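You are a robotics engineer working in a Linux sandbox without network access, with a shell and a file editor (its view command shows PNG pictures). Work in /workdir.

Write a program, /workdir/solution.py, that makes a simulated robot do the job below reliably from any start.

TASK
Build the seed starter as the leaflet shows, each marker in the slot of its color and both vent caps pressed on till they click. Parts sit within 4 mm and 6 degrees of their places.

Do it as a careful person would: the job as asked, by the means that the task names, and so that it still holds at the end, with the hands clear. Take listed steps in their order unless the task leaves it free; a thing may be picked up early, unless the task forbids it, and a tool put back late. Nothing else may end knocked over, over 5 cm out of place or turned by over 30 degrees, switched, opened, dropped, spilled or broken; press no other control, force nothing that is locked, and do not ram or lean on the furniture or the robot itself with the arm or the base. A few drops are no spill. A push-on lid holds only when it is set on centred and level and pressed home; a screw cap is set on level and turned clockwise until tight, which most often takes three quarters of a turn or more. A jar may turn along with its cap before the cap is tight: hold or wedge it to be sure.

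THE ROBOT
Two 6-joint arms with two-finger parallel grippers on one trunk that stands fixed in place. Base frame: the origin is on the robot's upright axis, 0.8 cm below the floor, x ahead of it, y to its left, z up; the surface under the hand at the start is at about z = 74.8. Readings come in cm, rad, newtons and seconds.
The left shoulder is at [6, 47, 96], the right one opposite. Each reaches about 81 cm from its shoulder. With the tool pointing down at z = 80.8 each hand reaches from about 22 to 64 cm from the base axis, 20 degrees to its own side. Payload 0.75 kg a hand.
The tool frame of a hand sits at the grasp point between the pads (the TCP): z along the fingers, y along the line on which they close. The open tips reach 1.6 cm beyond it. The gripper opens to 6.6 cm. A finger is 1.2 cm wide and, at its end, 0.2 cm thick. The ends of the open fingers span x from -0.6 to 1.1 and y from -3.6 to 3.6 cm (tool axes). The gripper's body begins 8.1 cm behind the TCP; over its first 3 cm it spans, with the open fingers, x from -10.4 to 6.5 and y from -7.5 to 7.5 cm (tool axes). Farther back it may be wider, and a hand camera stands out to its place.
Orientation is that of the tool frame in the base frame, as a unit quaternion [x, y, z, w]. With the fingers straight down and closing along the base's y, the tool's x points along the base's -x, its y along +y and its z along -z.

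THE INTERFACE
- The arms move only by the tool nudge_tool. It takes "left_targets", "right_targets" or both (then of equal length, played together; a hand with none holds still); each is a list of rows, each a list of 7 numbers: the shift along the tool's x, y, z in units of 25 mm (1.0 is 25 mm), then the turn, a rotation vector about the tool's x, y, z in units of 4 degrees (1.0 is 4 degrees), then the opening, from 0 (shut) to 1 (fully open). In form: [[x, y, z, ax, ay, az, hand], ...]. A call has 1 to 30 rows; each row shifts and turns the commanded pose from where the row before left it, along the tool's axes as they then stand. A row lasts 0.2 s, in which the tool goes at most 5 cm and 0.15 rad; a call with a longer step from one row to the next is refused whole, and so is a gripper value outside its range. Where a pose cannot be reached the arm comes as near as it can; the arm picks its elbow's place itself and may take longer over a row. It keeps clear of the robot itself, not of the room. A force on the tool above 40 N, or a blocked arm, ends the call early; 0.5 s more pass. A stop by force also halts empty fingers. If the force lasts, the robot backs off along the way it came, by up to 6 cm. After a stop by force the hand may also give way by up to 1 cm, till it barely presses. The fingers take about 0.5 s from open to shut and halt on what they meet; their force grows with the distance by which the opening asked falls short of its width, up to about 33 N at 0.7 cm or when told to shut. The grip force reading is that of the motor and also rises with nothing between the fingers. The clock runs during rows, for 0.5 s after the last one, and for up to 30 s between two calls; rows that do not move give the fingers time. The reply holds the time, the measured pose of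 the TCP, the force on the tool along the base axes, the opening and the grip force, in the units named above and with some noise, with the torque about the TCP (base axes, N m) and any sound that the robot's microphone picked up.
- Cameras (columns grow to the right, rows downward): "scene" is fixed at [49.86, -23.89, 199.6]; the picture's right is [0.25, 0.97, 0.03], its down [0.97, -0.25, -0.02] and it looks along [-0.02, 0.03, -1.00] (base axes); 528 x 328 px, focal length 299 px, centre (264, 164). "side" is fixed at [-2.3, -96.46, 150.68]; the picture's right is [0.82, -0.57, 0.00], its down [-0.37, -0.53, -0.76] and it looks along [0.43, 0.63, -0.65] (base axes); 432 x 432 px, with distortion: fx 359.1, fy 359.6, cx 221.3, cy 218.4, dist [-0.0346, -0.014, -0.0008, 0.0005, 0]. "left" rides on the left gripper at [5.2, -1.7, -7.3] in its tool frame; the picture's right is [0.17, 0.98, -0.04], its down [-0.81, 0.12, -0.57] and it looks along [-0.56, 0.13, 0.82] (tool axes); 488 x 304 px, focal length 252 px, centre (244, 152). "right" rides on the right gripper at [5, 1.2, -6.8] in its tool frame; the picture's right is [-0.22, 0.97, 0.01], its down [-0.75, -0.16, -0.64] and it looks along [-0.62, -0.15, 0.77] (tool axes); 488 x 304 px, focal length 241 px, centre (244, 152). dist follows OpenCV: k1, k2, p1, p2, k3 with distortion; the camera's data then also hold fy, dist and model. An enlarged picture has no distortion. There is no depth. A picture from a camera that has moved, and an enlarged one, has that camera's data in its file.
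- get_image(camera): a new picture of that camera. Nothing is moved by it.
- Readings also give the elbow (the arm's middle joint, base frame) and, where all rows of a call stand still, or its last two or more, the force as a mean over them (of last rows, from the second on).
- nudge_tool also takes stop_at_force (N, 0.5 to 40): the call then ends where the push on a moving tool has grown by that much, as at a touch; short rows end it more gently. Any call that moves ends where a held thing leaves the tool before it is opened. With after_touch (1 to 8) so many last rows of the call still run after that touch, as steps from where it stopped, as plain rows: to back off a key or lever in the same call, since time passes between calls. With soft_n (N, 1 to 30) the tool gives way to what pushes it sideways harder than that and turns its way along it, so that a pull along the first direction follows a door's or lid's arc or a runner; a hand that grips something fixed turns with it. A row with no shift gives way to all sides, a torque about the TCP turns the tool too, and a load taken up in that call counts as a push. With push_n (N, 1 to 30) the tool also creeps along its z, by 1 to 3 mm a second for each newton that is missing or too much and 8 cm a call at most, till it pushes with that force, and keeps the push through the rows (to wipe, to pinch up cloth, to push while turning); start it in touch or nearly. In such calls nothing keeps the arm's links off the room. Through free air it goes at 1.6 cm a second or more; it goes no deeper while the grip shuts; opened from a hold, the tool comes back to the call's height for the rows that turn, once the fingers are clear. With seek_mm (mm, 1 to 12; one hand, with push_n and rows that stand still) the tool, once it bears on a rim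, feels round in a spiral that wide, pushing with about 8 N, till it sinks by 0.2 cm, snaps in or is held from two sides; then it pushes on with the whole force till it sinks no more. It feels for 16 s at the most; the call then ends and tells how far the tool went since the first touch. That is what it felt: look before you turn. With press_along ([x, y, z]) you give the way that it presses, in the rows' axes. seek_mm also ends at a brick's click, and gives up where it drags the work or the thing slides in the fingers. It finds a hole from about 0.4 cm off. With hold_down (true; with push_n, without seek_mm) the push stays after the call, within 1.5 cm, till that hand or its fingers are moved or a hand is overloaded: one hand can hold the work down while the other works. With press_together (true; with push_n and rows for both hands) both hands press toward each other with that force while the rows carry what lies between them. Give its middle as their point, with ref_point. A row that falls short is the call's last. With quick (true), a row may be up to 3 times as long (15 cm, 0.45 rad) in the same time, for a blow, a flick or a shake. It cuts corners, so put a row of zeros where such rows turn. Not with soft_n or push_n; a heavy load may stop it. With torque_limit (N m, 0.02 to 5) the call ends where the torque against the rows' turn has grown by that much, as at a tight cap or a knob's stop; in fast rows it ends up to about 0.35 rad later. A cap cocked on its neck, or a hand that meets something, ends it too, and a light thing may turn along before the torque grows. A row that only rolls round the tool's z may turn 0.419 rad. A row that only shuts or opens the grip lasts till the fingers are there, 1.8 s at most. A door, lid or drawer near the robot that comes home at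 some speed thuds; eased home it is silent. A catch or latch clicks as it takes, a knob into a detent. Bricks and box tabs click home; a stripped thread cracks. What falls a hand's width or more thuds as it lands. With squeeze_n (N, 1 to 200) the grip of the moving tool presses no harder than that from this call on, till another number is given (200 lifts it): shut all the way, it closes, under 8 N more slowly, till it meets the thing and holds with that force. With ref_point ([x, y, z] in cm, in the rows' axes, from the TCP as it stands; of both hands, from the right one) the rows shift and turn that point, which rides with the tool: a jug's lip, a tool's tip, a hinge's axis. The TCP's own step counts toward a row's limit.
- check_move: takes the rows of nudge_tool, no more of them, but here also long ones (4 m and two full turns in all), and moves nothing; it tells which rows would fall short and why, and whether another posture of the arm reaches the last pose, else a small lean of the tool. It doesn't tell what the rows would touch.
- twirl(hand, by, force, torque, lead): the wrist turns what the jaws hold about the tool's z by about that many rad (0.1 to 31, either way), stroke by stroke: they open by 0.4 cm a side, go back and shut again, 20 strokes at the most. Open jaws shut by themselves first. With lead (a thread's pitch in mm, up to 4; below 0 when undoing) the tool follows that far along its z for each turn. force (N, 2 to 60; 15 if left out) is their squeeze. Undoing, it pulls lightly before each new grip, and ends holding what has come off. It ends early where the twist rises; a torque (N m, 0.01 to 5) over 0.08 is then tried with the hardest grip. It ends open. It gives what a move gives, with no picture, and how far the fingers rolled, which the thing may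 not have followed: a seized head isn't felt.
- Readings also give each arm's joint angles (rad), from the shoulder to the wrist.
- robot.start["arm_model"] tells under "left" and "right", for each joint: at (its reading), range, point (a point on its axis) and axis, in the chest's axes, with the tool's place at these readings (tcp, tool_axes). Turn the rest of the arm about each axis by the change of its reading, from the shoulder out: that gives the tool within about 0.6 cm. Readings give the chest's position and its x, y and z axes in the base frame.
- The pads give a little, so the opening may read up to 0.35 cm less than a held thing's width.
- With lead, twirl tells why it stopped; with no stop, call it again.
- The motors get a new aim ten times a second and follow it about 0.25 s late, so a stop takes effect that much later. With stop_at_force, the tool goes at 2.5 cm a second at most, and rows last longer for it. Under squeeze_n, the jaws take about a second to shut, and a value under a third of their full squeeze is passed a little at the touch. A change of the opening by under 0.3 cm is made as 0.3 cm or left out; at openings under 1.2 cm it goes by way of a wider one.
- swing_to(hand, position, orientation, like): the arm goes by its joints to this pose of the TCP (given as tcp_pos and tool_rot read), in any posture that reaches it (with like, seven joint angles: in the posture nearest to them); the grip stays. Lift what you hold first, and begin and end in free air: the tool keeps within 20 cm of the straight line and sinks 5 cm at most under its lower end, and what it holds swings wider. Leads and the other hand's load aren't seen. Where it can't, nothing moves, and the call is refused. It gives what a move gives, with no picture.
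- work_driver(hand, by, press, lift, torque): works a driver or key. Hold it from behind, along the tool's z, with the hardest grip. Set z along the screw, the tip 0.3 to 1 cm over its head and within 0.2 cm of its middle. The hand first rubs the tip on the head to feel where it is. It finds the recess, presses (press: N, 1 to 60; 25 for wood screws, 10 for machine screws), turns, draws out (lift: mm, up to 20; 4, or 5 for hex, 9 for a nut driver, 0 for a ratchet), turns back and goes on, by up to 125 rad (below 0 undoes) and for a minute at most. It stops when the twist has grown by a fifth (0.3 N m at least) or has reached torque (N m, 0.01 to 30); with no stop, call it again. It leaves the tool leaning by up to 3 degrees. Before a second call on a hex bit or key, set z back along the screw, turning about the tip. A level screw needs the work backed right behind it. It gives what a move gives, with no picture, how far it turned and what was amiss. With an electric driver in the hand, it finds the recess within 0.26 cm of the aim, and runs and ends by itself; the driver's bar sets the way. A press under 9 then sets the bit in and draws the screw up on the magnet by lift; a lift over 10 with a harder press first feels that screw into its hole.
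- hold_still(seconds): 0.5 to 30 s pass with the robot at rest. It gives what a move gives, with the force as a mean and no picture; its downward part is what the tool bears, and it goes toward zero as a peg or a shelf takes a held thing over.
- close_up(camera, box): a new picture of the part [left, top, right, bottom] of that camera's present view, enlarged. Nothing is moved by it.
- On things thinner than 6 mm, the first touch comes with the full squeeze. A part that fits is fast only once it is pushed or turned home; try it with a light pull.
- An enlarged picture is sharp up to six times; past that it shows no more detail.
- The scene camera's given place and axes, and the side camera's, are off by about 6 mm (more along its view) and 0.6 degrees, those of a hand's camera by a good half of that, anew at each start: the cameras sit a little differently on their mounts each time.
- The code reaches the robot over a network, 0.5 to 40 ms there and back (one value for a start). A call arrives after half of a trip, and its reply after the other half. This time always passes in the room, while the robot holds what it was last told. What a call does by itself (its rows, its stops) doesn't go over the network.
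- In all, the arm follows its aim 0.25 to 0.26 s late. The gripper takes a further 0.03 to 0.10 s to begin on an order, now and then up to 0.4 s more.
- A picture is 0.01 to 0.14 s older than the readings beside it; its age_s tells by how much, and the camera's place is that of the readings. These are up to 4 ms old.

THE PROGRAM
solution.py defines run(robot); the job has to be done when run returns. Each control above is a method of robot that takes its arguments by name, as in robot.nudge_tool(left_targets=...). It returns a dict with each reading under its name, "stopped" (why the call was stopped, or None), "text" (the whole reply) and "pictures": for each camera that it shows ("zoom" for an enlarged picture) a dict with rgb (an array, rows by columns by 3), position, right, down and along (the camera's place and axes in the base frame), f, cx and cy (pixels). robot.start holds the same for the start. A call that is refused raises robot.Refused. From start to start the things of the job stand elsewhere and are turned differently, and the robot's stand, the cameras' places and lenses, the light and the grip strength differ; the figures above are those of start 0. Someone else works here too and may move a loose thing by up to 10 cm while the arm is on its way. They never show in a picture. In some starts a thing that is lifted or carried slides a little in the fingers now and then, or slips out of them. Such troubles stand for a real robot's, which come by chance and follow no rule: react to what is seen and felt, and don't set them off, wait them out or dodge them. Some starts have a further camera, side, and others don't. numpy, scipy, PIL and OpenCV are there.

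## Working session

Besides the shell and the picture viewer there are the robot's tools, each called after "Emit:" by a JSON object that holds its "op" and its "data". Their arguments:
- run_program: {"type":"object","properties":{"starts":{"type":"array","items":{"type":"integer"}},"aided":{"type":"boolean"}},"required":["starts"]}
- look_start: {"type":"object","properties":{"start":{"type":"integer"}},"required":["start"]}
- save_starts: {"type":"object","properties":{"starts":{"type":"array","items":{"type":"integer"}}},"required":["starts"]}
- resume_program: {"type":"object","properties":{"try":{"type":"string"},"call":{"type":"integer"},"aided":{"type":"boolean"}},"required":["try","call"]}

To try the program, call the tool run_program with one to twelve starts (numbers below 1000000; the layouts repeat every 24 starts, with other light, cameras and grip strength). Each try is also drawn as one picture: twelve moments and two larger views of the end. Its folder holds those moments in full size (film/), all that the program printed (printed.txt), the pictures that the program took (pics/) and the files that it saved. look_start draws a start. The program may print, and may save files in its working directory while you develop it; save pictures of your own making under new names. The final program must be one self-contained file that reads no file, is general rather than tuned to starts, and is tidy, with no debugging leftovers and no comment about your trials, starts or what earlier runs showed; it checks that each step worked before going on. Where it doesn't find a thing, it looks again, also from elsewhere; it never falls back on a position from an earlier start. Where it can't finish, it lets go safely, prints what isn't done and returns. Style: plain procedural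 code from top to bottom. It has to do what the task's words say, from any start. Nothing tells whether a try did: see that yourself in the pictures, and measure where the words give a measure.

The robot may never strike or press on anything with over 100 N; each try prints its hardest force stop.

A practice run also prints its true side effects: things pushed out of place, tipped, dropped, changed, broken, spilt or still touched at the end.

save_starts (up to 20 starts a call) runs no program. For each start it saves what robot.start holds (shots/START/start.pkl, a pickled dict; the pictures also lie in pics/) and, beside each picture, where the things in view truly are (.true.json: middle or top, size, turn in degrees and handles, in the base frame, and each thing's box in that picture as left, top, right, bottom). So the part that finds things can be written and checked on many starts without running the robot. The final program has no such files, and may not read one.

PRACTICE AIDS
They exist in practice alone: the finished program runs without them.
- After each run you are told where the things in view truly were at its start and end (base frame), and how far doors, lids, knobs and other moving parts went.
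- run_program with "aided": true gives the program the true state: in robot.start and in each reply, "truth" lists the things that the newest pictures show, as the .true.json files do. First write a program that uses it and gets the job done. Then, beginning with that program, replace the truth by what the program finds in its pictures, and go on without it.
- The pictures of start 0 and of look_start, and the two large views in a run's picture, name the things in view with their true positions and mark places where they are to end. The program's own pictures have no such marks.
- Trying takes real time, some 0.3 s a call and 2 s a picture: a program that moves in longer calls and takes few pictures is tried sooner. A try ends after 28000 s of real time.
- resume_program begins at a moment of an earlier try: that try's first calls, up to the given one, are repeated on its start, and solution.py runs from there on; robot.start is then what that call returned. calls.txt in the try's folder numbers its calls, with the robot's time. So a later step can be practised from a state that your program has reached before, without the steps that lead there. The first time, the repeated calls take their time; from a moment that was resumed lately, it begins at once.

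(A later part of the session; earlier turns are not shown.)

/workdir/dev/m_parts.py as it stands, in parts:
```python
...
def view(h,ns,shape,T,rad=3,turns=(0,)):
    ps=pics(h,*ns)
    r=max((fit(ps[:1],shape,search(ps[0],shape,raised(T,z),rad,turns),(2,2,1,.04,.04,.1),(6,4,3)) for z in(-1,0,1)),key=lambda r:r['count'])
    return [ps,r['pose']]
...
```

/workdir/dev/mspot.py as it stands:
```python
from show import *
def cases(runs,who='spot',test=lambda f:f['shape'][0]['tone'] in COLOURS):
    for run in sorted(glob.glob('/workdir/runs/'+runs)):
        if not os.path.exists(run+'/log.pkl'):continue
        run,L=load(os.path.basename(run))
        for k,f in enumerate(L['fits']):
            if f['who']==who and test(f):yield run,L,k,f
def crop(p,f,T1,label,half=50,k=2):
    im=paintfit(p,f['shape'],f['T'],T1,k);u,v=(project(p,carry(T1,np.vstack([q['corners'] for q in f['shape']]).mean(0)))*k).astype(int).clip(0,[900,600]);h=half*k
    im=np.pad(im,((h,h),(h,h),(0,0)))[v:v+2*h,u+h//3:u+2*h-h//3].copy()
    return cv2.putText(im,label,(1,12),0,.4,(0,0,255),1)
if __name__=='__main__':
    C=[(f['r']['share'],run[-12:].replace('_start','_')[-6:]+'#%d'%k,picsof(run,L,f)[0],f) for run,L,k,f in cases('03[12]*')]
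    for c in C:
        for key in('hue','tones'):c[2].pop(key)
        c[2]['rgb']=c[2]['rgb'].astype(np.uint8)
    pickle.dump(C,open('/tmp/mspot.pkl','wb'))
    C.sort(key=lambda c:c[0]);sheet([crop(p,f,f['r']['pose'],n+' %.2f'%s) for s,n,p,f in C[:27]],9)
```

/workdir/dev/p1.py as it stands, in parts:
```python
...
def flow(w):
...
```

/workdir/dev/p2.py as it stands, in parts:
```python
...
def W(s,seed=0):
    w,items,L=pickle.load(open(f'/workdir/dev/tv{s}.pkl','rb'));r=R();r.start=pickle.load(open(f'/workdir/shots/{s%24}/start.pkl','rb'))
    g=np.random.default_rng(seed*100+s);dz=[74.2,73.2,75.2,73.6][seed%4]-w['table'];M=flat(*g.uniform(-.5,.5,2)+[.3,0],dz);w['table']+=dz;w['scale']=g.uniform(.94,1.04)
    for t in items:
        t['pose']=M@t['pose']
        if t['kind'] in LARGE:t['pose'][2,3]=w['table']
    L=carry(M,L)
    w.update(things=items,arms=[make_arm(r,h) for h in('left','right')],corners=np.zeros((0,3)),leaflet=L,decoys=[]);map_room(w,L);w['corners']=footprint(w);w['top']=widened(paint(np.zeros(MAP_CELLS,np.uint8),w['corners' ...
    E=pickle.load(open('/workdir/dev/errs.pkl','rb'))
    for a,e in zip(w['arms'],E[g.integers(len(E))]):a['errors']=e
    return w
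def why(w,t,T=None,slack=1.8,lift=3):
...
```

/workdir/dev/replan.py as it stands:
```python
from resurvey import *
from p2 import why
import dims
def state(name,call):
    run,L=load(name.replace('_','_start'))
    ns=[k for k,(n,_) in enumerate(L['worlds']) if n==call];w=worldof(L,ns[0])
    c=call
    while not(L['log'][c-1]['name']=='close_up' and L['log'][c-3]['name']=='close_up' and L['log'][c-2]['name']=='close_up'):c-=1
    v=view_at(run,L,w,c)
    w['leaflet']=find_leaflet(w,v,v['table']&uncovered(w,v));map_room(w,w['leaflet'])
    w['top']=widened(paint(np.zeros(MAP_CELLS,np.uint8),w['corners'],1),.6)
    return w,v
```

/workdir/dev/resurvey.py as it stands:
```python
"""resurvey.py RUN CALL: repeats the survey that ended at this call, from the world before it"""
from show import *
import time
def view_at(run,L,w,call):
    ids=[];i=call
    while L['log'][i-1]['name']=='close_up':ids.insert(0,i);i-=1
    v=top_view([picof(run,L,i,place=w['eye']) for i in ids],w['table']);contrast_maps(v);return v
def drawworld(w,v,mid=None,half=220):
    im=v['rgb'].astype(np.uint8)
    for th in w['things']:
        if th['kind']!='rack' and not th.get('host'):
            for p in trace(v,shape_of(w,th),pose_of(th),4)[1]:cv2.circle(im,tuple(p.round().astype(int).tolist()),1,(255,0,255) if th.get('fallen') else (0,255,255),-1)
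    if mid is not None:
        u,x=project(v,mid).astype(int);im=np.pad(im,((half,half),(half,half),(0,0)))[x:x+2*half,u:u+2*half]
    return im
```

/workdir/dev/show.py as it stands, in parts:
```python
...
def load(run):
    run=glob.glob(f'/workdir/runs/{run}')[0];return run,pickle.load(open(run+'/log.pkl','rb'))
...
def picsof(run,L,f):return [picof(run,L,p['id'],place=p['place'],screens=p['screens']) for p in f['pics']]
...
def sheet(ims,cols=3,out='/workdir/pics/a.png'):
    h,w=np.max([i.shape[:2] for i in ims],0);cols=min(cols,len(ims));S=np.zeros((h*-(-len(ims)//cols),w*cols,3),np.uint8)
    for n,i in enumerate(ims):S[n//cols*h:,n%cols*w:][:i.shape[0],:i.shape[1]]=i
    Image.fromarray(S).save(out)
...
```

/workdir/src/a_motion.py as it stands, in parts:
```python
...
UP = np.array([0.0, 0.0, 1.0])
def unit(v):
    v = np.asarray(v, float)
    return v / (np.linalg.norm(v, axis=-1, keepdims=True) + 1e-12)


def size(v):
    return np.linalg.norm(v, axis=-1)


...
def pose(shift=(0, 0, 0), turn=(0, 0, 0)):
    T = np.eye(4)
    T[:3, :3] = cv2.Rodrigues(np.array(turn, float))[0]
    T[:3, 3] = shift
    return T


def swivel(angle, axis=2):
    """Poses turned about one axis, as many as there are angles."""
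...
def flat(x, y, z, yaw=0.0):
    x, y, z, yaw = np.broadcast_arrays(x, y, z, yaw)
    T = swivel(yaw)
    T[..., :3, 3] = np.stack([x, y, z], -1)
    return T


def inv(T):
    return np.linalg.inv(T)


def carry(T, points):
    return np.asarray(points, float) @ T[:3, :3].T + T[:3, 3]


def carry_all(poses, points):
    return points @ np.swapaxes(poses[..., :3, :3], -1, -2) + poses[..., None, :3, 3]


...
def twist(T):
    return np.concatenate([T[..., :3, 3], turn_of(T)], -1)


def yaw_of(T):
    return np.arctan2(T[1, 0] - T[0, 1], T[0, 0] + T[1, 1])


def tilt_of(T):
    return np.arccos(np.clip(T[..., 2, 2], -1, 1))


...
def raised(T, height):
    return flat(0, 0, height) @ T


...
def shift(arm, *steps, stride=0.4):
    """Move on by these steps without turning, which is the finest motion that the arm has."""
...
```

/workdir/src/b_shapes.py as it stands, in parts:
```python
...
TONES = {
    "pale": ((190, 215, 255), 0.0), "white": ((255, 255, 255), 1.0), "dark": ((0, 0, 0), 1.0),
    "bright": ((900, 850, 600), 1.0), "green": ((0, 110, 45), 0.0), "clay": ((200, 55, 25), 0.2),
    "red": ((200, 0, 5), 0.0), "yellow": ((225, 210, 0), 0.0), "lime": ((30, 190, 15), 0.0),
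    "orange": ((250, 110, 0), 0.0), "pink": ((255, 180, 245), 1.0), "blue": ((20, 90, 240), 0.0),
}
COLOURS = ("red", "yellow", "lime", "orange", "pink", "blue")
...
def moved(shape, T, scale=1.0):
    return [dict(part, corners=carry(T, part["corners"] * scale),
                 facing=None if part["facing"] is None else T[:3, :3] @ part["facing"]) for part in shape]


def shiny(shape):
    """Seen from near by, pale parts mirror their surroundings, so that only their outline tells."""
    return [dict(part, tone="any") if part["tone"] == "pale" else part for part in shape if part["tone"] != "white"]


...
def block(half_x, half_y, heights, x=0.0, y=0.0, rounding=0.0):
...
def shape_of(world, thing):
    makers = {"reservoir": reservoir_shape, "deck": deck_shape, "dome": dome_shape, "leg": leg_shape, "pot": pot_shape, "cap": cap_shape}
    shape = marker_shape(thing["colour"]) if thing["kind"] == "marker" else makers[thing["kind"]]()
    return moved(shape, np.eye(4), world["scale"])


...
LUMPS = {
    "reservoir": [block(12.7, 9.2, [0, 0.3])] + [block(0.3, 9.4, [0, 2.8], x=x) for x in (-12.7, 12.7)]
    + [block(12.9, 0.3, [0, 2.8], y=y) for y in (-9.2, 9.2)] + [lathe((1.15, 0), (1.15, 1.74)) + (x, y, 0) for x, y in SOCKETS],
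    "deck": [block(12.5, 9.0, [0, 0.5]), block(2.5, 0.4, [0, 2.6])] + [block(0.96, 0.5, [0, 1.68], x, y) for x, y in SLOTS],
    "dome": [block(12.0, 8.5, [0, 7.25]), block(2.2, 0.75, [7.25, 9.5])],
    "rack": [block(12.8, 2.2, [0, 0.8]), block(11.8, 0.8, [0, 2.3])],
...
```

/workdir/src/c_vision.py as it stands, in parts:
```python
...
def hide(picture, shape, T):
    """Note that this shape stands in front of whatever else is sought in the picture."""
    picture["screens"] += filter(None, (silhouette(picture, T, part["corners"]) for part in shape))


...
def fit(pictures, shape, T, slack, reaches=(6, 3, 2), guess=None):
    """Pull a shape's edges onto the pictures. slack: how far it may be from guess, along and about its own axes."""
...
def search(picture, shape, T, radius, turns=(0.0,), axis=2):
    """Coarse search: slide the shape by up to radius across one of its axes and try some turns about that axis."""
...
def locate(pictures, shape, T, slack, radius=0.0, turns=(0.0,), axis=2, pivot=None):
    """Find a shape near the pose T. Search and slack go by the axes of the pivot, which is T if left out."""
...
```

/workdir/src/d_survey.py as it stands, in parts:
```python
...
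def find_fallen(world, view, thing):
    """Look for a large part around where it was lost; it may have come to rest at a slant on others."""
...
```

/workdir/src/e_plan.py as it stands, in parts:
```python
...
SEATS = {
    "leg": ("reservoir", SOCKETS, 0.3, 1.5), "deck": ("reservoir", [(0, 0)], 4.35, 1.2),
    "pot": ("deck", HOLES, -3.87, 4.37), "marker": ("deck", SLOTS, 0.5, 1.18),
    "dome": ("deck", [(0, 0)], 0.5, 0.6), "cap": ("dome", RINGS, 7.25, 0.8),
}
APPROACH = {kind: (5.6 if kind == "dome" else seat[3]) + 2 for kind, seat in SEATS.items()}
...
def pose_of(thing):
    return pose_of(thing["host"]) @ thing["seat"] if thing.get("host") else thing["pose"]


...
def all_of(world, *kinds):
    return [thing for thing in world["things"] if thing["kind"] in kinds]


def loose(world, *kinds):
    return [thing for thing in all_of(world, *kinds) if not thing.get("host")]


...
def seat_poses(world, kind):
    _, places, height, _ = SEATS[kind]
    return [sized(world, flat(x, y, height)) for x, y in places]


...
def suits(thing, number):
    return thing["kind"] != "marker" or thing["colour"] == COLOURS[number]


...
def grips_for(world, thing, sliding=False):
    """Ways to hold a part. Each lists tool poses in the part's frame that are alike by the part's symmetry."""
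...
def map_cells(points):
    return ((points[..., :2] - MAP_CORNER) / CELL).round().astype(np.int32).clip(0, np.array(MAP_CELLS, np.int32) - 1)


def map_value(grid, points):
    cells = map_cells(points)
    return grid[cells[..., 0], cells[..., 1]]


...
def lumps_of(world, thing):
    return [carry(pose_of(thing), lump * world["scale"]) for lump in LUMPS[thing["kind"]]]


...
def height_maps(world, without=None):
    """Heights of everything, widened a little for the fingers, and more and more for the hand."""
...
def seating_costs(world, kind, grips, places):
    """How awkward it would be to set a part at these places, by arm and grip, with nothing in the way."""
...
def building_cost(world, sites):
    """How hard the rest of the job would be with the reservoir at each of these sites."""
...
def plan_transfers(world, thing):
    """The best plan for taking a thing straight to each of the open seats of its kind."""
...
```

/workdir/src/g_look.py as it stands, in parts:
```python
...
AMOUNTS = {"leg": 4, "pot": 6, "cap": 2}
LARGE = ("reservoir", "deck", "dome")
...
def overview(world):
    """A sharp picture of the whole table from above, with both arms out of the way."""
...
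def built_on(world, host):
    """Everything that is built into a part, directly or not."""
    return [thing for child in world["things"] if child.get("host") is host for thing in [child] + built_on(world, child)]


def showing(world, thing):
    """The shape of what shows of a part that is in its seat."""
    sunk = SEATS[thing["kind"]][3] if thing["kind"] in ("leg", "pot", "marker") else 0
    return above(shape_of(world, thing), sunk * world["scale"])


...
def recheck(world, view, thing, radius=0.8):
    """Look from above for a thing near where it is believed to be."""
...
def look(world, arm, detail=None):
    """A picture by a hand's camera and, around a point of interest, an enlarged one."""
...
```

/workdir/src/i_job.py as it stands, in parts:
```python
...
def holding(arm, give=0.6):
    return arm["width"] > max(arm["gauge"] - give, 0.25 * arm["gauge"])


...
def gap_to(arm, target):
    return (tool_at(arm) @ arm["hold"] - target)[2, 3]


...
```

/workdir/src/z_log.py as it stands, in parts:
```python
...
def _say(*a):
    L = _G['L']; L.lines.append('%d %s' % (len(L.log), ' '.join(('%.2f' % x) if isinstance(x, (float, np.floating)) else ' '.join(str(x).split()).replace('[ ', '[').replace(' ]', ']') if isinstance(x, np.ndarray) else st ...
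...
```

```bash
cd /workdir && ./ed <<'E'
ed('c',('def locate(',''),'''def locate(pictures, shape, T, slack, radius=0.0, turns=(0.0,), axis=2, pivot=None):
    """Find a shape near the pose T. Search and slack go by the axes of the pivot, which is T if left out."""
    pivot = T if pivot is None else pivot
    local = inv(pivot) @ T
    shape = moved(shape, local)
    start = search(pictures[0], shape, pivot, radius, turns, axis) if radius else pivot
    found = fit(pictures, shape, start, slack, guess=pivot)
    return dict(found, pose=found["pose"] @ local)


def locate_marker(picture, shape, T, slack, radius):
    """A standing marker shows edge-on and faintly: go by how its colour differs from the background, and try many starts."""
    tone, rgb = shape[0]["tone"], cv2.GaussianBlur(picture["rgb"], (0, 0), 0.7)
    change = TONES[tone][0] - np.median(rgb[:len(rgb) // 3], axis=(0, 1))
    picture = dict(picture, tones={tone: rgb @ np.float32(unit(change - change.mean()) / 100)})
    starts = [T @ flat(x, y, 0) for x in radius * np.linspace(-0.8, 0.8, 5) for y in np.arange(-radius, radius + 0.1, 0.25)]
    return max((fit([picture], shape, start, slack, guess=T) for start in starts), key=lambda found: found["contrast"])


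''')
ed('d',('def find_fallen','def find_small'),'''def find_fallen(world, view, thing):
    """Look for a large part around where it was lost: level on the table or in its seat, or else at a slant on others."""
    T, kind, shape = thing["pose"], thing["kind"], shape_of(world, thing)
    turns, level = np.arange(-0.6, 0.61, 0.06), (9, 9, 0.01, 0.002, 0.002, 1)
    rests = [flat(*T[:2, 3], world["table"], yaw_of(T))]
    rests += [flat(*(pose_of(host) @ seat_poses(world, kind)[0])[:3, 3], yaw_of(T)) for host in all_of(world, SEATS.get(kind, [None])[0])]
    finds = [locate([view], shape, rest, level, radius, turns) for rest in rests for radius in (2, 14)]
    for height, roll, pitch in itertools.product((0.5, 4.5), (-0.4, -0.2, 0, 0.2, 0.4), (-0.3, 0, 0.3)):
        pivot = raised(rests[0], height)
        found = locate([view], shape, pivot @ pose(turn=(roll, pitch, 0)), (9, 9, 2, 0.15, 0.15, 1), 14, turns, pivot=pivot)
        found = locate([view], shape, found["pose"], (2, 2, 2, 0.15, 0.15, 0.1), 1.2, np.arange(-0.09, 0.1, 0.03))
        finds.append(dict(found, count=0.93 * found["count"]))
    return max((found for found in finds if found["share"] > 0.45), key=lambda found: found["count"], default=None)


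''')
ed('a','''        if size(miss[:3]) < tolerance and size(miss[3:]) < tolerance / 8:
''','''        if (size(miss[:3]) < tolerance and size(miss[3:]) < tolerance / 8) or arm["force"][2] > 18:
''')
ed('i',
('''    shape = showing(world, thing) if kind == "marker" and tilt_of''','''    if found["share"] > 0.45:
        thing["pose"] = found["pose"]
    return'''),'''    pictures, shape = look(world, arm), shape_of(world, thing)
    if kind == "marker":
        found = locate_marker(pictures[0], showing(world, thing), T, slack, radius)
    else:
        turns = np.linspace(-0.04, 0.04, 5) * radius if kind in LARGE else (0.0,)
        found = locate(pictures, shiny(shape) if radius < 1 else shape, T, slack, radius, turns, pivot=pose(carry(T, (kind == "pot") * 4 * UP)))
''',
'''            if not built_on(world, thing):
                forget''','''            if not (built_on(world, thing) or thing.get("fallen")):
                forget''',
('''        slack = (0.3, 0.3, 0.3, 0.04, 0.04, 0.04)
''','''        hide(picture, shape, found["pose"])
'''),'''        slack = (0.3, 0.3, 0.3, 0.04, 0.04, 0.04)
        finds = [locate([picture], shape, thing["pose"], slack, radius) for radius in ((0, 0.7, 1.5, 3) if kind in LARGE else (0, 0.7))]
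        if kind == "marker":
            finds += [locate([picture], shape, thing["pose"] @ swivel(turn, 0), slack) for turn in (-0.08, 0.08)]
            finds.append(locate_marker(picture, shape, thing["pose"], slack, 0.75))
        found = max(finds, key=merit)
''')
E
cd dev; cat > conf.py <<'E'
from mspot import *
for run in sorted(glob.glob('/workdir/runs/03[12]*')):
    if not os.path.exists(run+'/log.pkl') or run.endswith('start5'):continue
    run,L=load(os.path.basename(run));last=None;o=[]
    for n,f in enumerate(L['fits']):
        if f['who']!='<genexpr>' or f['at']==last or len(f['a'])!=2 or tuple(f['a'][0])[0]!=.3:continue
        last=f['at'];p=picsof(run,L,f)[0]
        old=max((g['r'] for g in L['fits'][n:n+4] if g['at']==last and g['who']==f['who']),key=merit)
        if f['shape'][0]['tone'] in COLOURS:
            r=locate_marker(p,f['shape'],f['T'],f['a'][0],.75);o.append('%s%.0f/%.0f'%(f['shape'][0]['tone'][0],100*old['share'],100*r['share'])+'(%.1f)'%size((r['pose']-old['pose'])[:3,3]))
        elif len(f['shape'])>5:
            r=max((locate([p],f['shape'],f['T'],f['a'][0],k) for k in(1.5,3)),key=merit);o.append('D%.0f/%.0f'%(100*old['share'],100*r['share'])+str(twist(inv(f['T'])@r['pose']).round(2).tolist())*int(old['share']<.6))
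    print(run[-11:],*o)
E
python3 conf.py; python3 - <<'E'
from replan import *
w,v=state('032_19',423);d=all_of(w,'deck')[0];t0=time.time();r=find_fallen(w,v,d);print(r['share'],r['pose'][:3,3],tilt_of(r['pose']),w['table'],time.time()-t0)
E
```

```text
031_start11 D84/85 l86/93(0.0) b90/87(0.2) y90/87(0.2) p77/62(0.2) o96/93(0.2) r74/68(0.7) D90/90
031_start16 D91/91 r89/79(0.2) y83/88(0.1) l79/86(0.4) p56/56(0.0) b100/86(0.0) o76/83(0.2) D88/88
031_start18
031_start19 D86/85 r79/93(0.1) b62/66(0.3) b62/84(0.4) l86/96(0.4) y100/100(0.0) p44/52(0.2) p40/65(0.1) p41/73(0.2) o89/70(0.1)
/031_start3 D91/91 r74/94(0.1) o82/97(0.0) y77/75(0.2) l87/93(0.2) p48/61(0.2) b88/73(0.1) D86/83
/031_start6 D90/93 b97/82(0.1) l94/91(0.1) p85/58(0.1) o84/91(0.2) r81/97(0.0) y76/94(0.2) D89/90
032_start11 D87/87 l90/93(0.1) b94/100(0.0) y86/93(0.0) p85/70(0.0) o87/89(0.2) r71/74(0.6) r86/93(0.2) D85/86
032_start18 D90/89 b86/79(0.2) l92/79(0.2) p81/77(0.2) r86/85(0.0) o89/93(0.1) y74/93(0.1) D95/95
032_start19 D25/87[-0.41, -0.48, -1.02, -0.01, 0.01, 0.0] D24/36[0.57, -1.15, -0.31, -0.04, 0.03, 0.03]
/032_start3 D90/90 r82/91(0.0) o88/91(0.1) y74/94(0.2) l81/94(0.1) p81/45(0.3) b93/90(0.1) D92/86
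/032_start4 D95/95 b100/100(0.0) b77/80(0.0) p65/100(0.1) l75/81(0.1) o89/89(0.2) y83/100(0.1) r74/77(0.3)
0.6785714285714286 [44.453 -7.589 78.494] 0.00014588296106600484 74.0590627553325 36.64713668823242
```

```bash
cd /workdir && ./ed <<'E'
ed('g',('def survey_large','    for thing in loose(world, *LARGE):\n        found'),'''def find_stack(world, view):
    """Look for what has been built so far by its topmost large part. Tells whether it is seen."""
    stack = [thing for thing in all_of(world, *LARGE) if thing.get("host") or built_on(world, thing)]
    top = max(stack, key=lambda thing: LARGE.index(thing["kind"]), default=None)
    return not top or recheck(world, view, top) or bool(view["screens"]) or recheck(world, view, top, 3) or recheck(world, view, top, 12)


def survey_large(world, view):
''',
('    if stack:\n        top','    view["screens"] = []'),'''    world["stack seen"] = find_stack(world, view)
''')
ed('i','''range(24 if all_of(world, SEATS[kind][0]) else 0)''','''range(24 if world["stack seen"] and all_of(world, SEATS[kind][0]) else 0)''',
'''            if misses > 2 or not holding(arm):
                return False
''','''            if misses > 2 or not (holding(arm) and find_stack(world, overview(world))):
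                return False
''',
'''    shift(arm, -(gap_to(arm, T) + 0.25) * UP)
    let_go''','''    shift(arm, -(gap_to(arm, T) + 0.25) * UP)
    _say('   set', gap_to(arm, T), arm["force"].round())
    let_go''',
'''SCATTER[:None if kind == "marker" else 6]''','''SCATTER[:None if kind == "marker" else 11]''')
E
./mk; sleep 400; cat /tmp/pp1.txt
```

```text
(no output)
```

```bash
for i in $(seq 55); do [ -s /tmp/pp1.txt ] && break; sleep 10; done; cat /tmp/pp1.txt
```

```text
0  le:pL1~pR1~pR1~cL2~resR0>[38,-6,-11]R3R0R1R2 de:L4x po:L3L2L1L1R1R1 ma:R2R1R1R1R1R1 do:R1 ca:R1L2 108s
1  le:lR2~cR2~resR0>[46,-5,-11]R5R3R1R1 de:L3x po:L4L3L3L2L1R5 ma:R5R3R2R1R1R1 do:R2 ca:R3L2 63s
2  le:resR1>[43,-7,23]R1R1R2L2 de:L4 po:L3L2L1R4R3R2 ma:R3R2R2R1R1R1 do:R1 ca:R2R1 37s
3  le:lL7~cL5~cR4~resR0>[42,-2,-23]R4R2R2L2 de:L2 po:L3L3L2L1L0R1 ma:R4R2R2R1R1R1 do:R5 ca:R1L3 51s
4  le:pL1~pL1~lL2~cL2~cR2~resL1>[46,6,46]lR3~R2R2L6L2 de:L1 po:L3L2L1L0L0L1 ma:R7!R6R4R3R2R1 do:domR6>[67,-27,57]R4 ca:R2L2 114s
5  le:pR3~lR2~cL1~resL0>[44,4,23]L4R5R2R1 de:L1 po:L3L2L1L0L1R1 ma:R4R3R1R6R1FAIL 39s
6  le:resL1>[37,-1,0]R5R3R1R2 de:L3 po:L4L2L1L1L1L1 ma:R3R2R1R1R1R1 do:R1 ca:L5L1 30s
7  le:pL1~lR2~cR2~cL1~resL0>[43,4,0]L4R5R3R1 de:L1 po:L6L2L0L1L1L1 ma:R5R3R3R1R1FAIL 55s
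8  le:pR2~cR0~cR2~resR0>[39,-2,0]R6R6R0R1 de:L3 po:L2L1L2L1L1R1 ma:R3R1R2R1R1R1 do:R1 ca:R3L1 65s
9  le:pL8~cR1~resR1>[41,0,-11]R5R4R1R2 de:L1 po:L4L2L2L0L0L1 ma:R5R3R2R1R1R1 do:domR3>[65,-33,11]R2 ca:R4R1 59s
10  le:lL2~cR2~cR1~resR0>[39,-4,0]R3R1R2L1 de:L2x po:L3L2L3L1L2R3 ma:R4R2R1R1R1R1 do:R2 ca:R2R2 85s
11  le:resL2>[42,-3,11]L7R3R1R2 de:L2x po:L3L3L2L0L1R4 ma:R5R3R1R1R1R1 do:R2 ca:R4R0 25s
12  le:resR0>[41,1,-34]R5R0R2L2 de:L3x po:L3L2L2L1L0L1 ma:R4R3R1R1R2R1 do:R2 ca:L5L1 42s
13  le:cR3~resR0>[43,-11,23]R3R2R2R2 de:L5 po:L3L2R5R5R3R2 ma:R3R1R1R1R1R1 do:R1 ca:R2R1 55s
14  le:pR4~lR2~cR0~cR5~resR1>[43,-10,-11]R1R3R2R3 de:L4x po:L5L4L4L3L2R2 ma:R2R1R1R1R1R1 do:R1 ca:R1R2 45s
15  le:cL5~resR3>[48,1,-34]lL2~resR0>[42,0,0]R5R1R2L1 de:L1 po:L1L2L3L1L1R3 ma:R4R3R2R1R1R1 do:R2 ca:L3L1 60s
16  le:lL7~cR2~resR0>[46,-6,-11]R3R1R1L5 de:L5 po:L3L3L1R4R1R1 ma:R5R2R1R1R1R1 do:R1 ca:R1L2 35s
17  le:pR1~pL0~resL0>[40,4,80]L3R5R1R2 de:L1 po:L0L1L1L1L1R1 ma:R5R3R2R1R1R1 do:R4 ca:R4R1 67s
18  le:pL4~pR1~lR6~resR0>[45,-8,-34]R4R3R0R0 de:L6x! po:L4L3L2R4R1R1 ma:R3R2R1R1R1R1 do:R1 ca:R5L3 65s
19  le:pR2~cR1~cR2~resR0>[44,-12,-11]R2R1R3R1 de:decL3>[71,19,-11]L6x! po:L5L4L3R5R4R1 ma:R2R1R1R1R1R1 do:R1 ca:R2R2 70s
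20  le:lL2~cL2~resR0>[40,-3,-11]R1R1R3L3 de:L2 po:L4L3L2L2L0L1 ma:R5R2R1R1R1R1 do:domR3>[64,-36,11]R1 ca:R2L2 42s
21  le:lR2~cR1~cL2~resR1>[39,-2,-23]R5R4R1R2 de:L1 po:L1L4L2L2L0L1 ma:R3R2R1R1R1R1 do:R1 ca:R1L2 57s
22  le:resL1>[43,-6,0]R4R1R1R2 de:L3x po:L4L4L3L2L1R4 ma:R4R2R1R1R1R1 do:R4 ca:R2L2 24s
23  le:resR1>[46,-6,-34]R4R1R2L4 de:pR1~resR1>[38,-4,11]L3x po:L3L3L1L1L1R1 ma:R3R1R1R1R1R1 do:R1x ca:R1L2 48s
```

```bash
cd /workdir/dev; cat > p3.py <<'E'
from p1 import *
for s in map(int,sys.argv[1:]):
    w=W(s,int(os.environ.get('SEED',0)));print(flow(w))
    R=all_of(w,'reservoir')[0]['pose'];print(R[:2,3],np.degrees(yaw_of(R)),'rack',all_of(w,'rack')[0]['pose'][:2,3],np.degrees(yaw_of(all_of(w,'rack')[0]['pose'])),building_cost(w,R[None]))
    for m in loose(w,'marker'):
        P=plan_transfers(w,m);p=[p for p in P if suits(m,p['number'])][0];print(m['colour'],p['place'][:2,3]);why(w,m);why(w,m,p['place'],.8,APPROACH['marker'])
    x,y,a=np.meshgrid(np.arange(34,48,3.),np.arange(-2,9,3.),np.arange(0,180,20.),indexing='ij')
    G=grips_for(w,dict(kind='marker',pose=np.eye(4)));S=flat(x,y,w['table']+4.35,np.radians(a))[...,None,:,:]@seat_poses(w,'marker')
    c=seating_costs(w,'marker',G,S)[...,1,:].min(-1).max(-1)
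    if s==29:print(np.round(c[[0,2,4]].clip(0,9),1).reshape(-1,9))
E
SEED=1 python3 p3.py 29 > /tmp/a & SEED=1 python3 p3.py 31 > /tmp/b; wait; cat /tmp/a /tmp/b
```

```text
Traceback (most recent call last):
Traceback (most recent call last):
  File "/workdir/dev/p3.py", line 3, in <module>
    w=W(s,int(os.environ.get('SEED',0)));print(flow(w))
                                               ~~~~^^^
  File "/workdir/dev/p1.py", line 21, in flow
    try:fill_seats(w,kind)
        ~~~~~~~~~~^^^^^^^^
  File "/workdir/src/i_job.py", line 421, in fill_seats
    for _ in range(24 if world["stack seen"] and all_of(world, SEATS[kind][0]) else 0):
                         ~~~~~^^^^^^^^^^^^^^
KeyError: 'stack seen'
  File "/workdir/dev/p3.py", line 3, in <module>
    w=W(s,int(os.environ.get('SEED',0)));print(flow(w))
                                               ~~~~^^^
  File "/workdir/dev/p1.py", line 21, in flow
    try:fill_seats(w,kind)
        ~~~~~~~~~~^^^^^^^^
  File "/workdir/src/i_job.py", line 421, in fill_seats
    for _ in range(24 if world["stack seen"] and all_of(world, SEATS[kind][0]) else 0):
                         ~~~~~^^^^^^^^^^^^^^
KeyError: 'stack seen'
```

```bash
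cd /workdir/dev; sed -i "s/    w.update(things=items/    w['stack seen']=True;w.update(things=items/" p2.py; SEED=1 python3 p3.py 29 > /tmp/a & SEED=1 python3 p3.py 31 > /tmp/b; wait; cat /tmp/a /tmp/b
```

```text
 le:pR3~lR2~cL1~resL0>[44,4,23]L4R5R2R1 de:L1 po:L3L2L1L0L1R1 ma:R4R3R1R6R1FAIL
[43.605  3.793] 13.604012710655171 rack [ 47.235 -20.582] 103.8411781094779 [43.129]
lime [48.672 12.627]
   left 
   right 5:[0.4,0.4,0.4] f2.2 b8.3 | 6:[0.5,0.5,0.5] f2.3 b7.1 | 7:[0.6,0.6,0.6] f2.3 b5.9 | 8:[0.6,0.6,0.6] f2.3 b5.3 | 8:[0.6,0.7,0.7] f2.3 b4.7 | 8:[0.7,0.7,0.7] f2.3 b4.1 | 9:[0.7,0.7,0.7] f2.3 b3.5
   left 5:[0.3,0.4,0.3] f2.0 b1.8 | 6:[0.5,0.5,0.5] f2.0 b0.6 | 7:[0.6,0.6,0.6] f2.3 b-0.6[6.2,0.0,-6.8] | 8:[0.6,0.7,0.7] f2.3 b-1.2[6.2,0.0,-6.8] | 8:[0.7,0.7,0.7] f2.3 b-1.8[6.2,0.0,-6.8] | 8:[0.7,0.7,0.8] f2.3 b-2.4[6.2,0.0,-6.8] | 9:[0.7,0.8,0.8] f2.3 b-3.0[6.2,0.0,-6.8]
   right 8:[inf,1.6,inf] f2.3 b-1.2[6.2,0.0,-6.8] | 8:[inf,1.4,inf] f2.3 b-1.8[6.2,0.0,-6.8] | 8:[inf,1.3,inf] f2.3 b-2.4[6.2,0.0,-6.8] | 9:[inf,1.3,inf] f2.3 b-3.0[6.2,0.0,-6.8]
[[0.8 0.3 0.2 0.  0.1 0.4 0.9 9.  9. ]
 [2.3 0.9 0.4 0.1 0.3 0.9 2.3 9.  9. ]
 [9.  1.8 0.8 0.3 0.7 1.5 9.  9.  9. ]
 [9.  3.9 1.4 0.6 1.1 2.7 9.  9.  9. ]
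 [2.1 0.9 0.3 0.2 0.5 1.5 9.  9.  9. ]
 [9.  1.5 0.7 0.3 0.9 2.6 9.  9.  9. ]
 [9.  3.  1.2 0.6 1.5 9.  9.  9.  9. ]
 [9.  9.  2.  1.1 2.4 9.  9.  9.  9. ]
 [9.  1.5 0.7 0.7 1.7 9.  9.  9.  9. ]
 [9.  2.8 1.1 1.1 2.7 9.  9.  9.  9. ]
 [9.  9.  1.9 1.7 9.  9.  9.  9.  9. ]
 [9.  9.  3.4 2.5 9.  9.  9.  9.  9. ]]
 le:pL1~lR2~cR2~cL1~resL0>[43,4,0]L4R5R3R1 de:L1 po:L6L2L0L1L1L1 ma:R5R3R3R1R1FAIL
[42.802  4.255] 90.51186471001557 rack [ 45.139 -24.229] 80.42478214520183 [42.833]
blue [49.873 11.072]
   left 
   right 5:[0.3,0.3,0.3] f2.2 b5.9 | 6:[0.4,0.4,0.4] f2.2 b4.7 | 7:[0.4,0.5,0.5] f2.2 b3.5 | 8:[0.5,0.5,0.5] f2.3 b2.9 | 8:[0.5,0.5,0.5] f2.3 b2.3 | 8:[0.5,0.5,0.5] f2.3 b1.7 | 9:[0.6,0.6,0.5] f2.3 b1.1
   left 5:[0.4,0.4,0.4] f2.4 b7.8 | 6:[0.5,0.6,0.5] f2.3 b7.7 | 7:[0.6,0.7,0.7] f2.2 b6.9 | 8:[0.7,0.7,0.7] f2.2 b6.5 | 8:[0.7,0.7,0.7] f2.2 b6.1 | 8:[0.7,0.8,0.8] f2.2 b5.7 | 9:[0.8,0.8,0.8] f2.2 b5.3
   right 7:[inf,0.9,inf] f2.2 b-0.6[6.2,0.0,-6.8] | 8:[inf,0.8,inf] f2.2 b-1.2[6.2,0.0,-6.8] | 8:[inf,0.8,1.9] f2.2 b-1.8[6.2,0.0,-6.8] | 8:[inf,0.9,1.6] f2.2 b-2.4[6.2,0.0,-6.8] | 9:[1.7,0.9,1.4] f2.2 b-3.0[6.2,0.0,-6.8]
```

```bash
cd /workdir/dev; cat > p4.py <<'E'
from p2 import *
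from show import sheet
ims=[]
for s in(28,29,31):
    w=W(s,1);th=all_of(w,'reservoir')[0];half=np.vstack(LUMPS['reservoir']).max(0)[:2]*w['scale']
    x,y,a=[v.ravel() for v in np.meshgrid(np.arange(30,60,1.),np.arange(-20,14,1.),np.arange(0,3.1,.1))];S=flat(x,y,w['table'],a)
    gap=np.full(len(S),9.)
    for o in all_of(w,'rack','dome','deck'):
        gap=np.minimum(gap,size((abs(carry_all(inv(S),lumps_of(w,o)[0])[...,:2])-half+1).clip(0)).min(-1)-1)
    S=S[gap>.9];gap=gap[gap>.9]
    ins=np.select([map_value(w['top'],carry_all(S,block(*half-k,[0]))).all(-1) for k in(1.5,2.5,3.5,4.5)],[1.5,2.5,3.5,4.5],9)
    S,gap,ins=S[ins<9],gap[ins<9],ins[ins<9];c=building_cost(w,S)
    print(s%24,w['scale'],th['pose'][:2,3],np.degrees(yaw_of(th['pose'])))
    im=np.uint8(np.dstack([w['top']*60+40]*3));h=height_maps(w)[0]-w['table'];im[(h>.2)&(h<30)]=170
    for k,col in zip((1.5,2.5,3.5,4.5),((255,0,0),(0,255,0),(0,100,255),(255,255,0))):
        for g in(1.3,.9):
            m=(ins<=k)&(gap>g);j=np.where(m)[0][c[m].argmin()];print('   ',k,g,S[j][:2,3],np.degrees(yaw_of(S[j])).round(),c[j].round(1),end='')
        print();cv2.polylines(im,[cv2.convexHull(map_cells(carry(S[j],block(*half,[0])))[:,::-1].copy())],True,col)
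    ims.append(im[220:640,260:760])
sheet(ims)
E
python3 p4.py
```

```text
4 0.9833566932308975 [57.94   1.079] 15.799346845809588
    1.5 1.3 [45.  6.] 63.0 16.9    1.5 0.9 [45.  6.] 57.0 16.6
    2.5 1.3 [44.  6.] 69.0 16.5    2.5 0.9 [43.  6.] 69.0 15.2
    3.5 1.3 [40.  6.] 86.0 15.3    3.5 0.9 [38.  5.] 97.0 14.6
    4.5 1.3 [38.  6.] 92.0 13.8    4.5 0.9 [39.  6.] 80.0 12.3
5 1.0298127825864456 [55.605  5.293] -9.31429909457776
    1.5 1.3 [43.  4.] 17.0 50.1    1.5 0.9 [43.  4.] 17.0 50.1
    2.5 1.3 [43.  6.] 34.0 18.0    2.5 0.9 [42.  3.] 17.0 15.0
    3.5 1.3 [42.  4.] 23.0 15.2    3.5 0.9 [42.  4.] 29.0 14.8
    4.5 1.3 [40.  4.] 23.0 11.9    4.5 0.9 [41.  3.] 23.0 11.6
7 0.9932334087101394 [53.302  4.255] 90.51186471001557
    1.5 1.3 [46.  0.] 11.0 16.7    1.5 0.9 [46.  0.] 17.0 15.2
    2.5 1.3 [45.  0.] 17.0 13.2    2.5 0.9 [45.  0.] 23.0 12.9
    3.5 1.3 [44.  0.] 23.0 11.3    3.5 0.9 [43. -1.] 11.0 10.9
    4.5 1.3 [38.  3.] 92.0 9.5    4.5 0.9 [38.  3.] 92.0 9.5
```

View /workdir/pics/a.png

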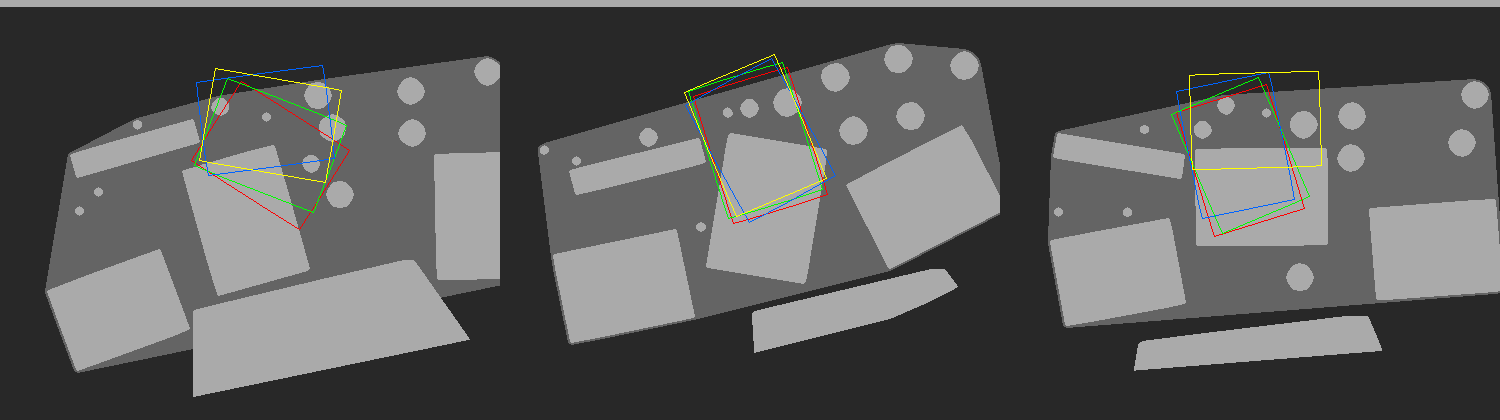

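```bash
cd /workdir && ./ed <<'E'
ed('e',('''    x, y, yaw = np.meshgrid(np.arange(-24, 7, 1.5)''','''    moves = np.c_'''),'''    x, y, yaw = np.meshgrid(np.r_[-16:5, -0.5, 0.5] * 1.5, np.r_[-12:13, -0.5, 0.5] * 1.5, np.r_[-7:8, -0.5, 0.5] * 0.2)
''',
('''    able = ~moves.any(1) | map_value''','''    others, backward, blocks'''),'''    jutting = sum(~map_value(world["top"], carry_all(ways[:, -1], block(*half - inset, [0]))).all(-1) for inset in (1.5, 2.5, 3.5, 4.2))
    able = ~moves.any(1) | (jutting < 4)
    ways, cost = ways[able], (size(moves * [1, 1, 15]) / 25 + moves.any(1) * 2 + jutting)[able]
''',
'''min(1.3, gaps[0, 0] - 0.1))''','''min(1.3 if other["kind"] in AMOUNTS else 0.8, gaps[0, 0] - 0.1))''',
'''np.argsort(cost)[:min(able.sum(), 60)]''','''np.argsort(cost)[:min(able.sum(), 100)]''')
E
./mk; cd dev; (for s in 1 2; do SEED=$s python3 p1.py 28 29 31; done > /tmp/a) & (for s in 5 3; do SEED=$s python3 p1.py 28 29 31; done > /tmp/b); wait; cat /tmp/a /tmp/b
```

```text
Still running in the background as job /tmp/bash_jobs.1000/5e072695bedb (pid 6259).
```

```bash
cd /workdir; cat /tmp/bash_jobs.1000/5e072695bedb/stdout | tail -40; cat /tmp/bash_jobs.1000/5e072695bedb/stderr | tail; wc -l src/*.py
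```

```text
4  le:pL1~pL1~lL2~cL2~cR2~resL1>[46,6,46]lR3~R2R2L6L2 de:L1 po:L3L2L1L0L0L1 ma:R7!R6R4R3R2R1 do:domR6>[67,-27,57]R4 ca:R2L2 153s
5  le:pR3~lR2~cR2~resL0>[41,4,34]L4R5R2R1 de:L1 po:L2L1L0L0L1R1 ma:R7!R4R3R2R1R1 do:R5x ca:R5R1 57s
7  le:pL1~lR2~cR1~cL1~resL1>[40,3,0]R6R4R1R2 de:L1 po:L6L1L0L1L1L1 ma:R6R4R2R2R1R1 do:R4x ca:R2L1 86s
4  le:pL1~pL1~lL1~cL1~cR2~resL1>[46,6,46]lR3~R2R2L6L1 de:L1 po:L3L4L2L1L0L1 ma:R7R6R4R3R2R1 do:domR6>[67,-25,-57]R4 ca:R2L1 158s
5  le:pL2~lL2~cR2~resL1>[41,1,34]L1R5R1R2 de:L1 po:L2L2L3L0L0L1 ma:R5R3R3R1R1R1 do:R5x ca:R4R1 79s
7  le:pL1~lR2~cR2~cL2~resR1>[40,2,6]R5R3R1R2 de:L1 po:L6L2L0L1L1L1 ma:R6R4R2R2R1R1 do:R4x ca:R2L2 103s
4  le:pL1~pL1~lL2~cL1~cR2~resL2>[46,5,46]lR5~R2R2L6L2 de:L1 po:L3L2L1L0L0L1 ma:R7!R6R4R3R2R1 do:domR6>[67,-29,57]R4 ca:R3L1 150s
5  le:pR3~lL2~cL1~resL1>[42,4,34]L2R5R4R2 de:L1 po:L3L1L0L1L1R1 ma:R7!R4R4R2R1R1 do:R5x ca:R1L1 56s
7  le:pL1~lR2~cR2~cL2~resL0>[40,4,-6]L4R5R1R2 de:L1 po:L6L1L1L0L1L1 ma:R6R4R3R2R1R1 do:R4x ca:R2L2 89s
4  le:pL1~pL1~lL2~cL1~cL2~resL1>[45,7,46]lR4~R2R2L5L2 de:L1 po:L2L0L1L0L1L1 ma:R7!R6R4R3R2R1 do:domR7>[67,-27,57]R4 ca:L1L2 148s
5  le:pL2~lR2~cR2~resL1>[40,1,23]R5R3R1R1 de:L1 po:L3L2L0L0L1L1 ma:R6R3R2R2R1R1 do:R5x ca:R3R1 74s
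7  le:pL1~lR2~cR2~cL2~resR1>[39,1,6]R5R3R1R2 de:L1 po:L6L2L1L0L1L1 ma:R6R3R2R2R1R1 do:R3x ca:R2L2 99s
   276 src/a_motion.py
   148 src/b_shapes.py
   203 src/c_vision.py
   185 src/d_survey.py
   366 src/e_plan.py
    53 src/f_travel.py
   197 src/g_look.py
   116 src/h_calib.py
   431 src/i_job.py
    17 src/y_run.py
   100 src/z_log.py
  2092 total
```

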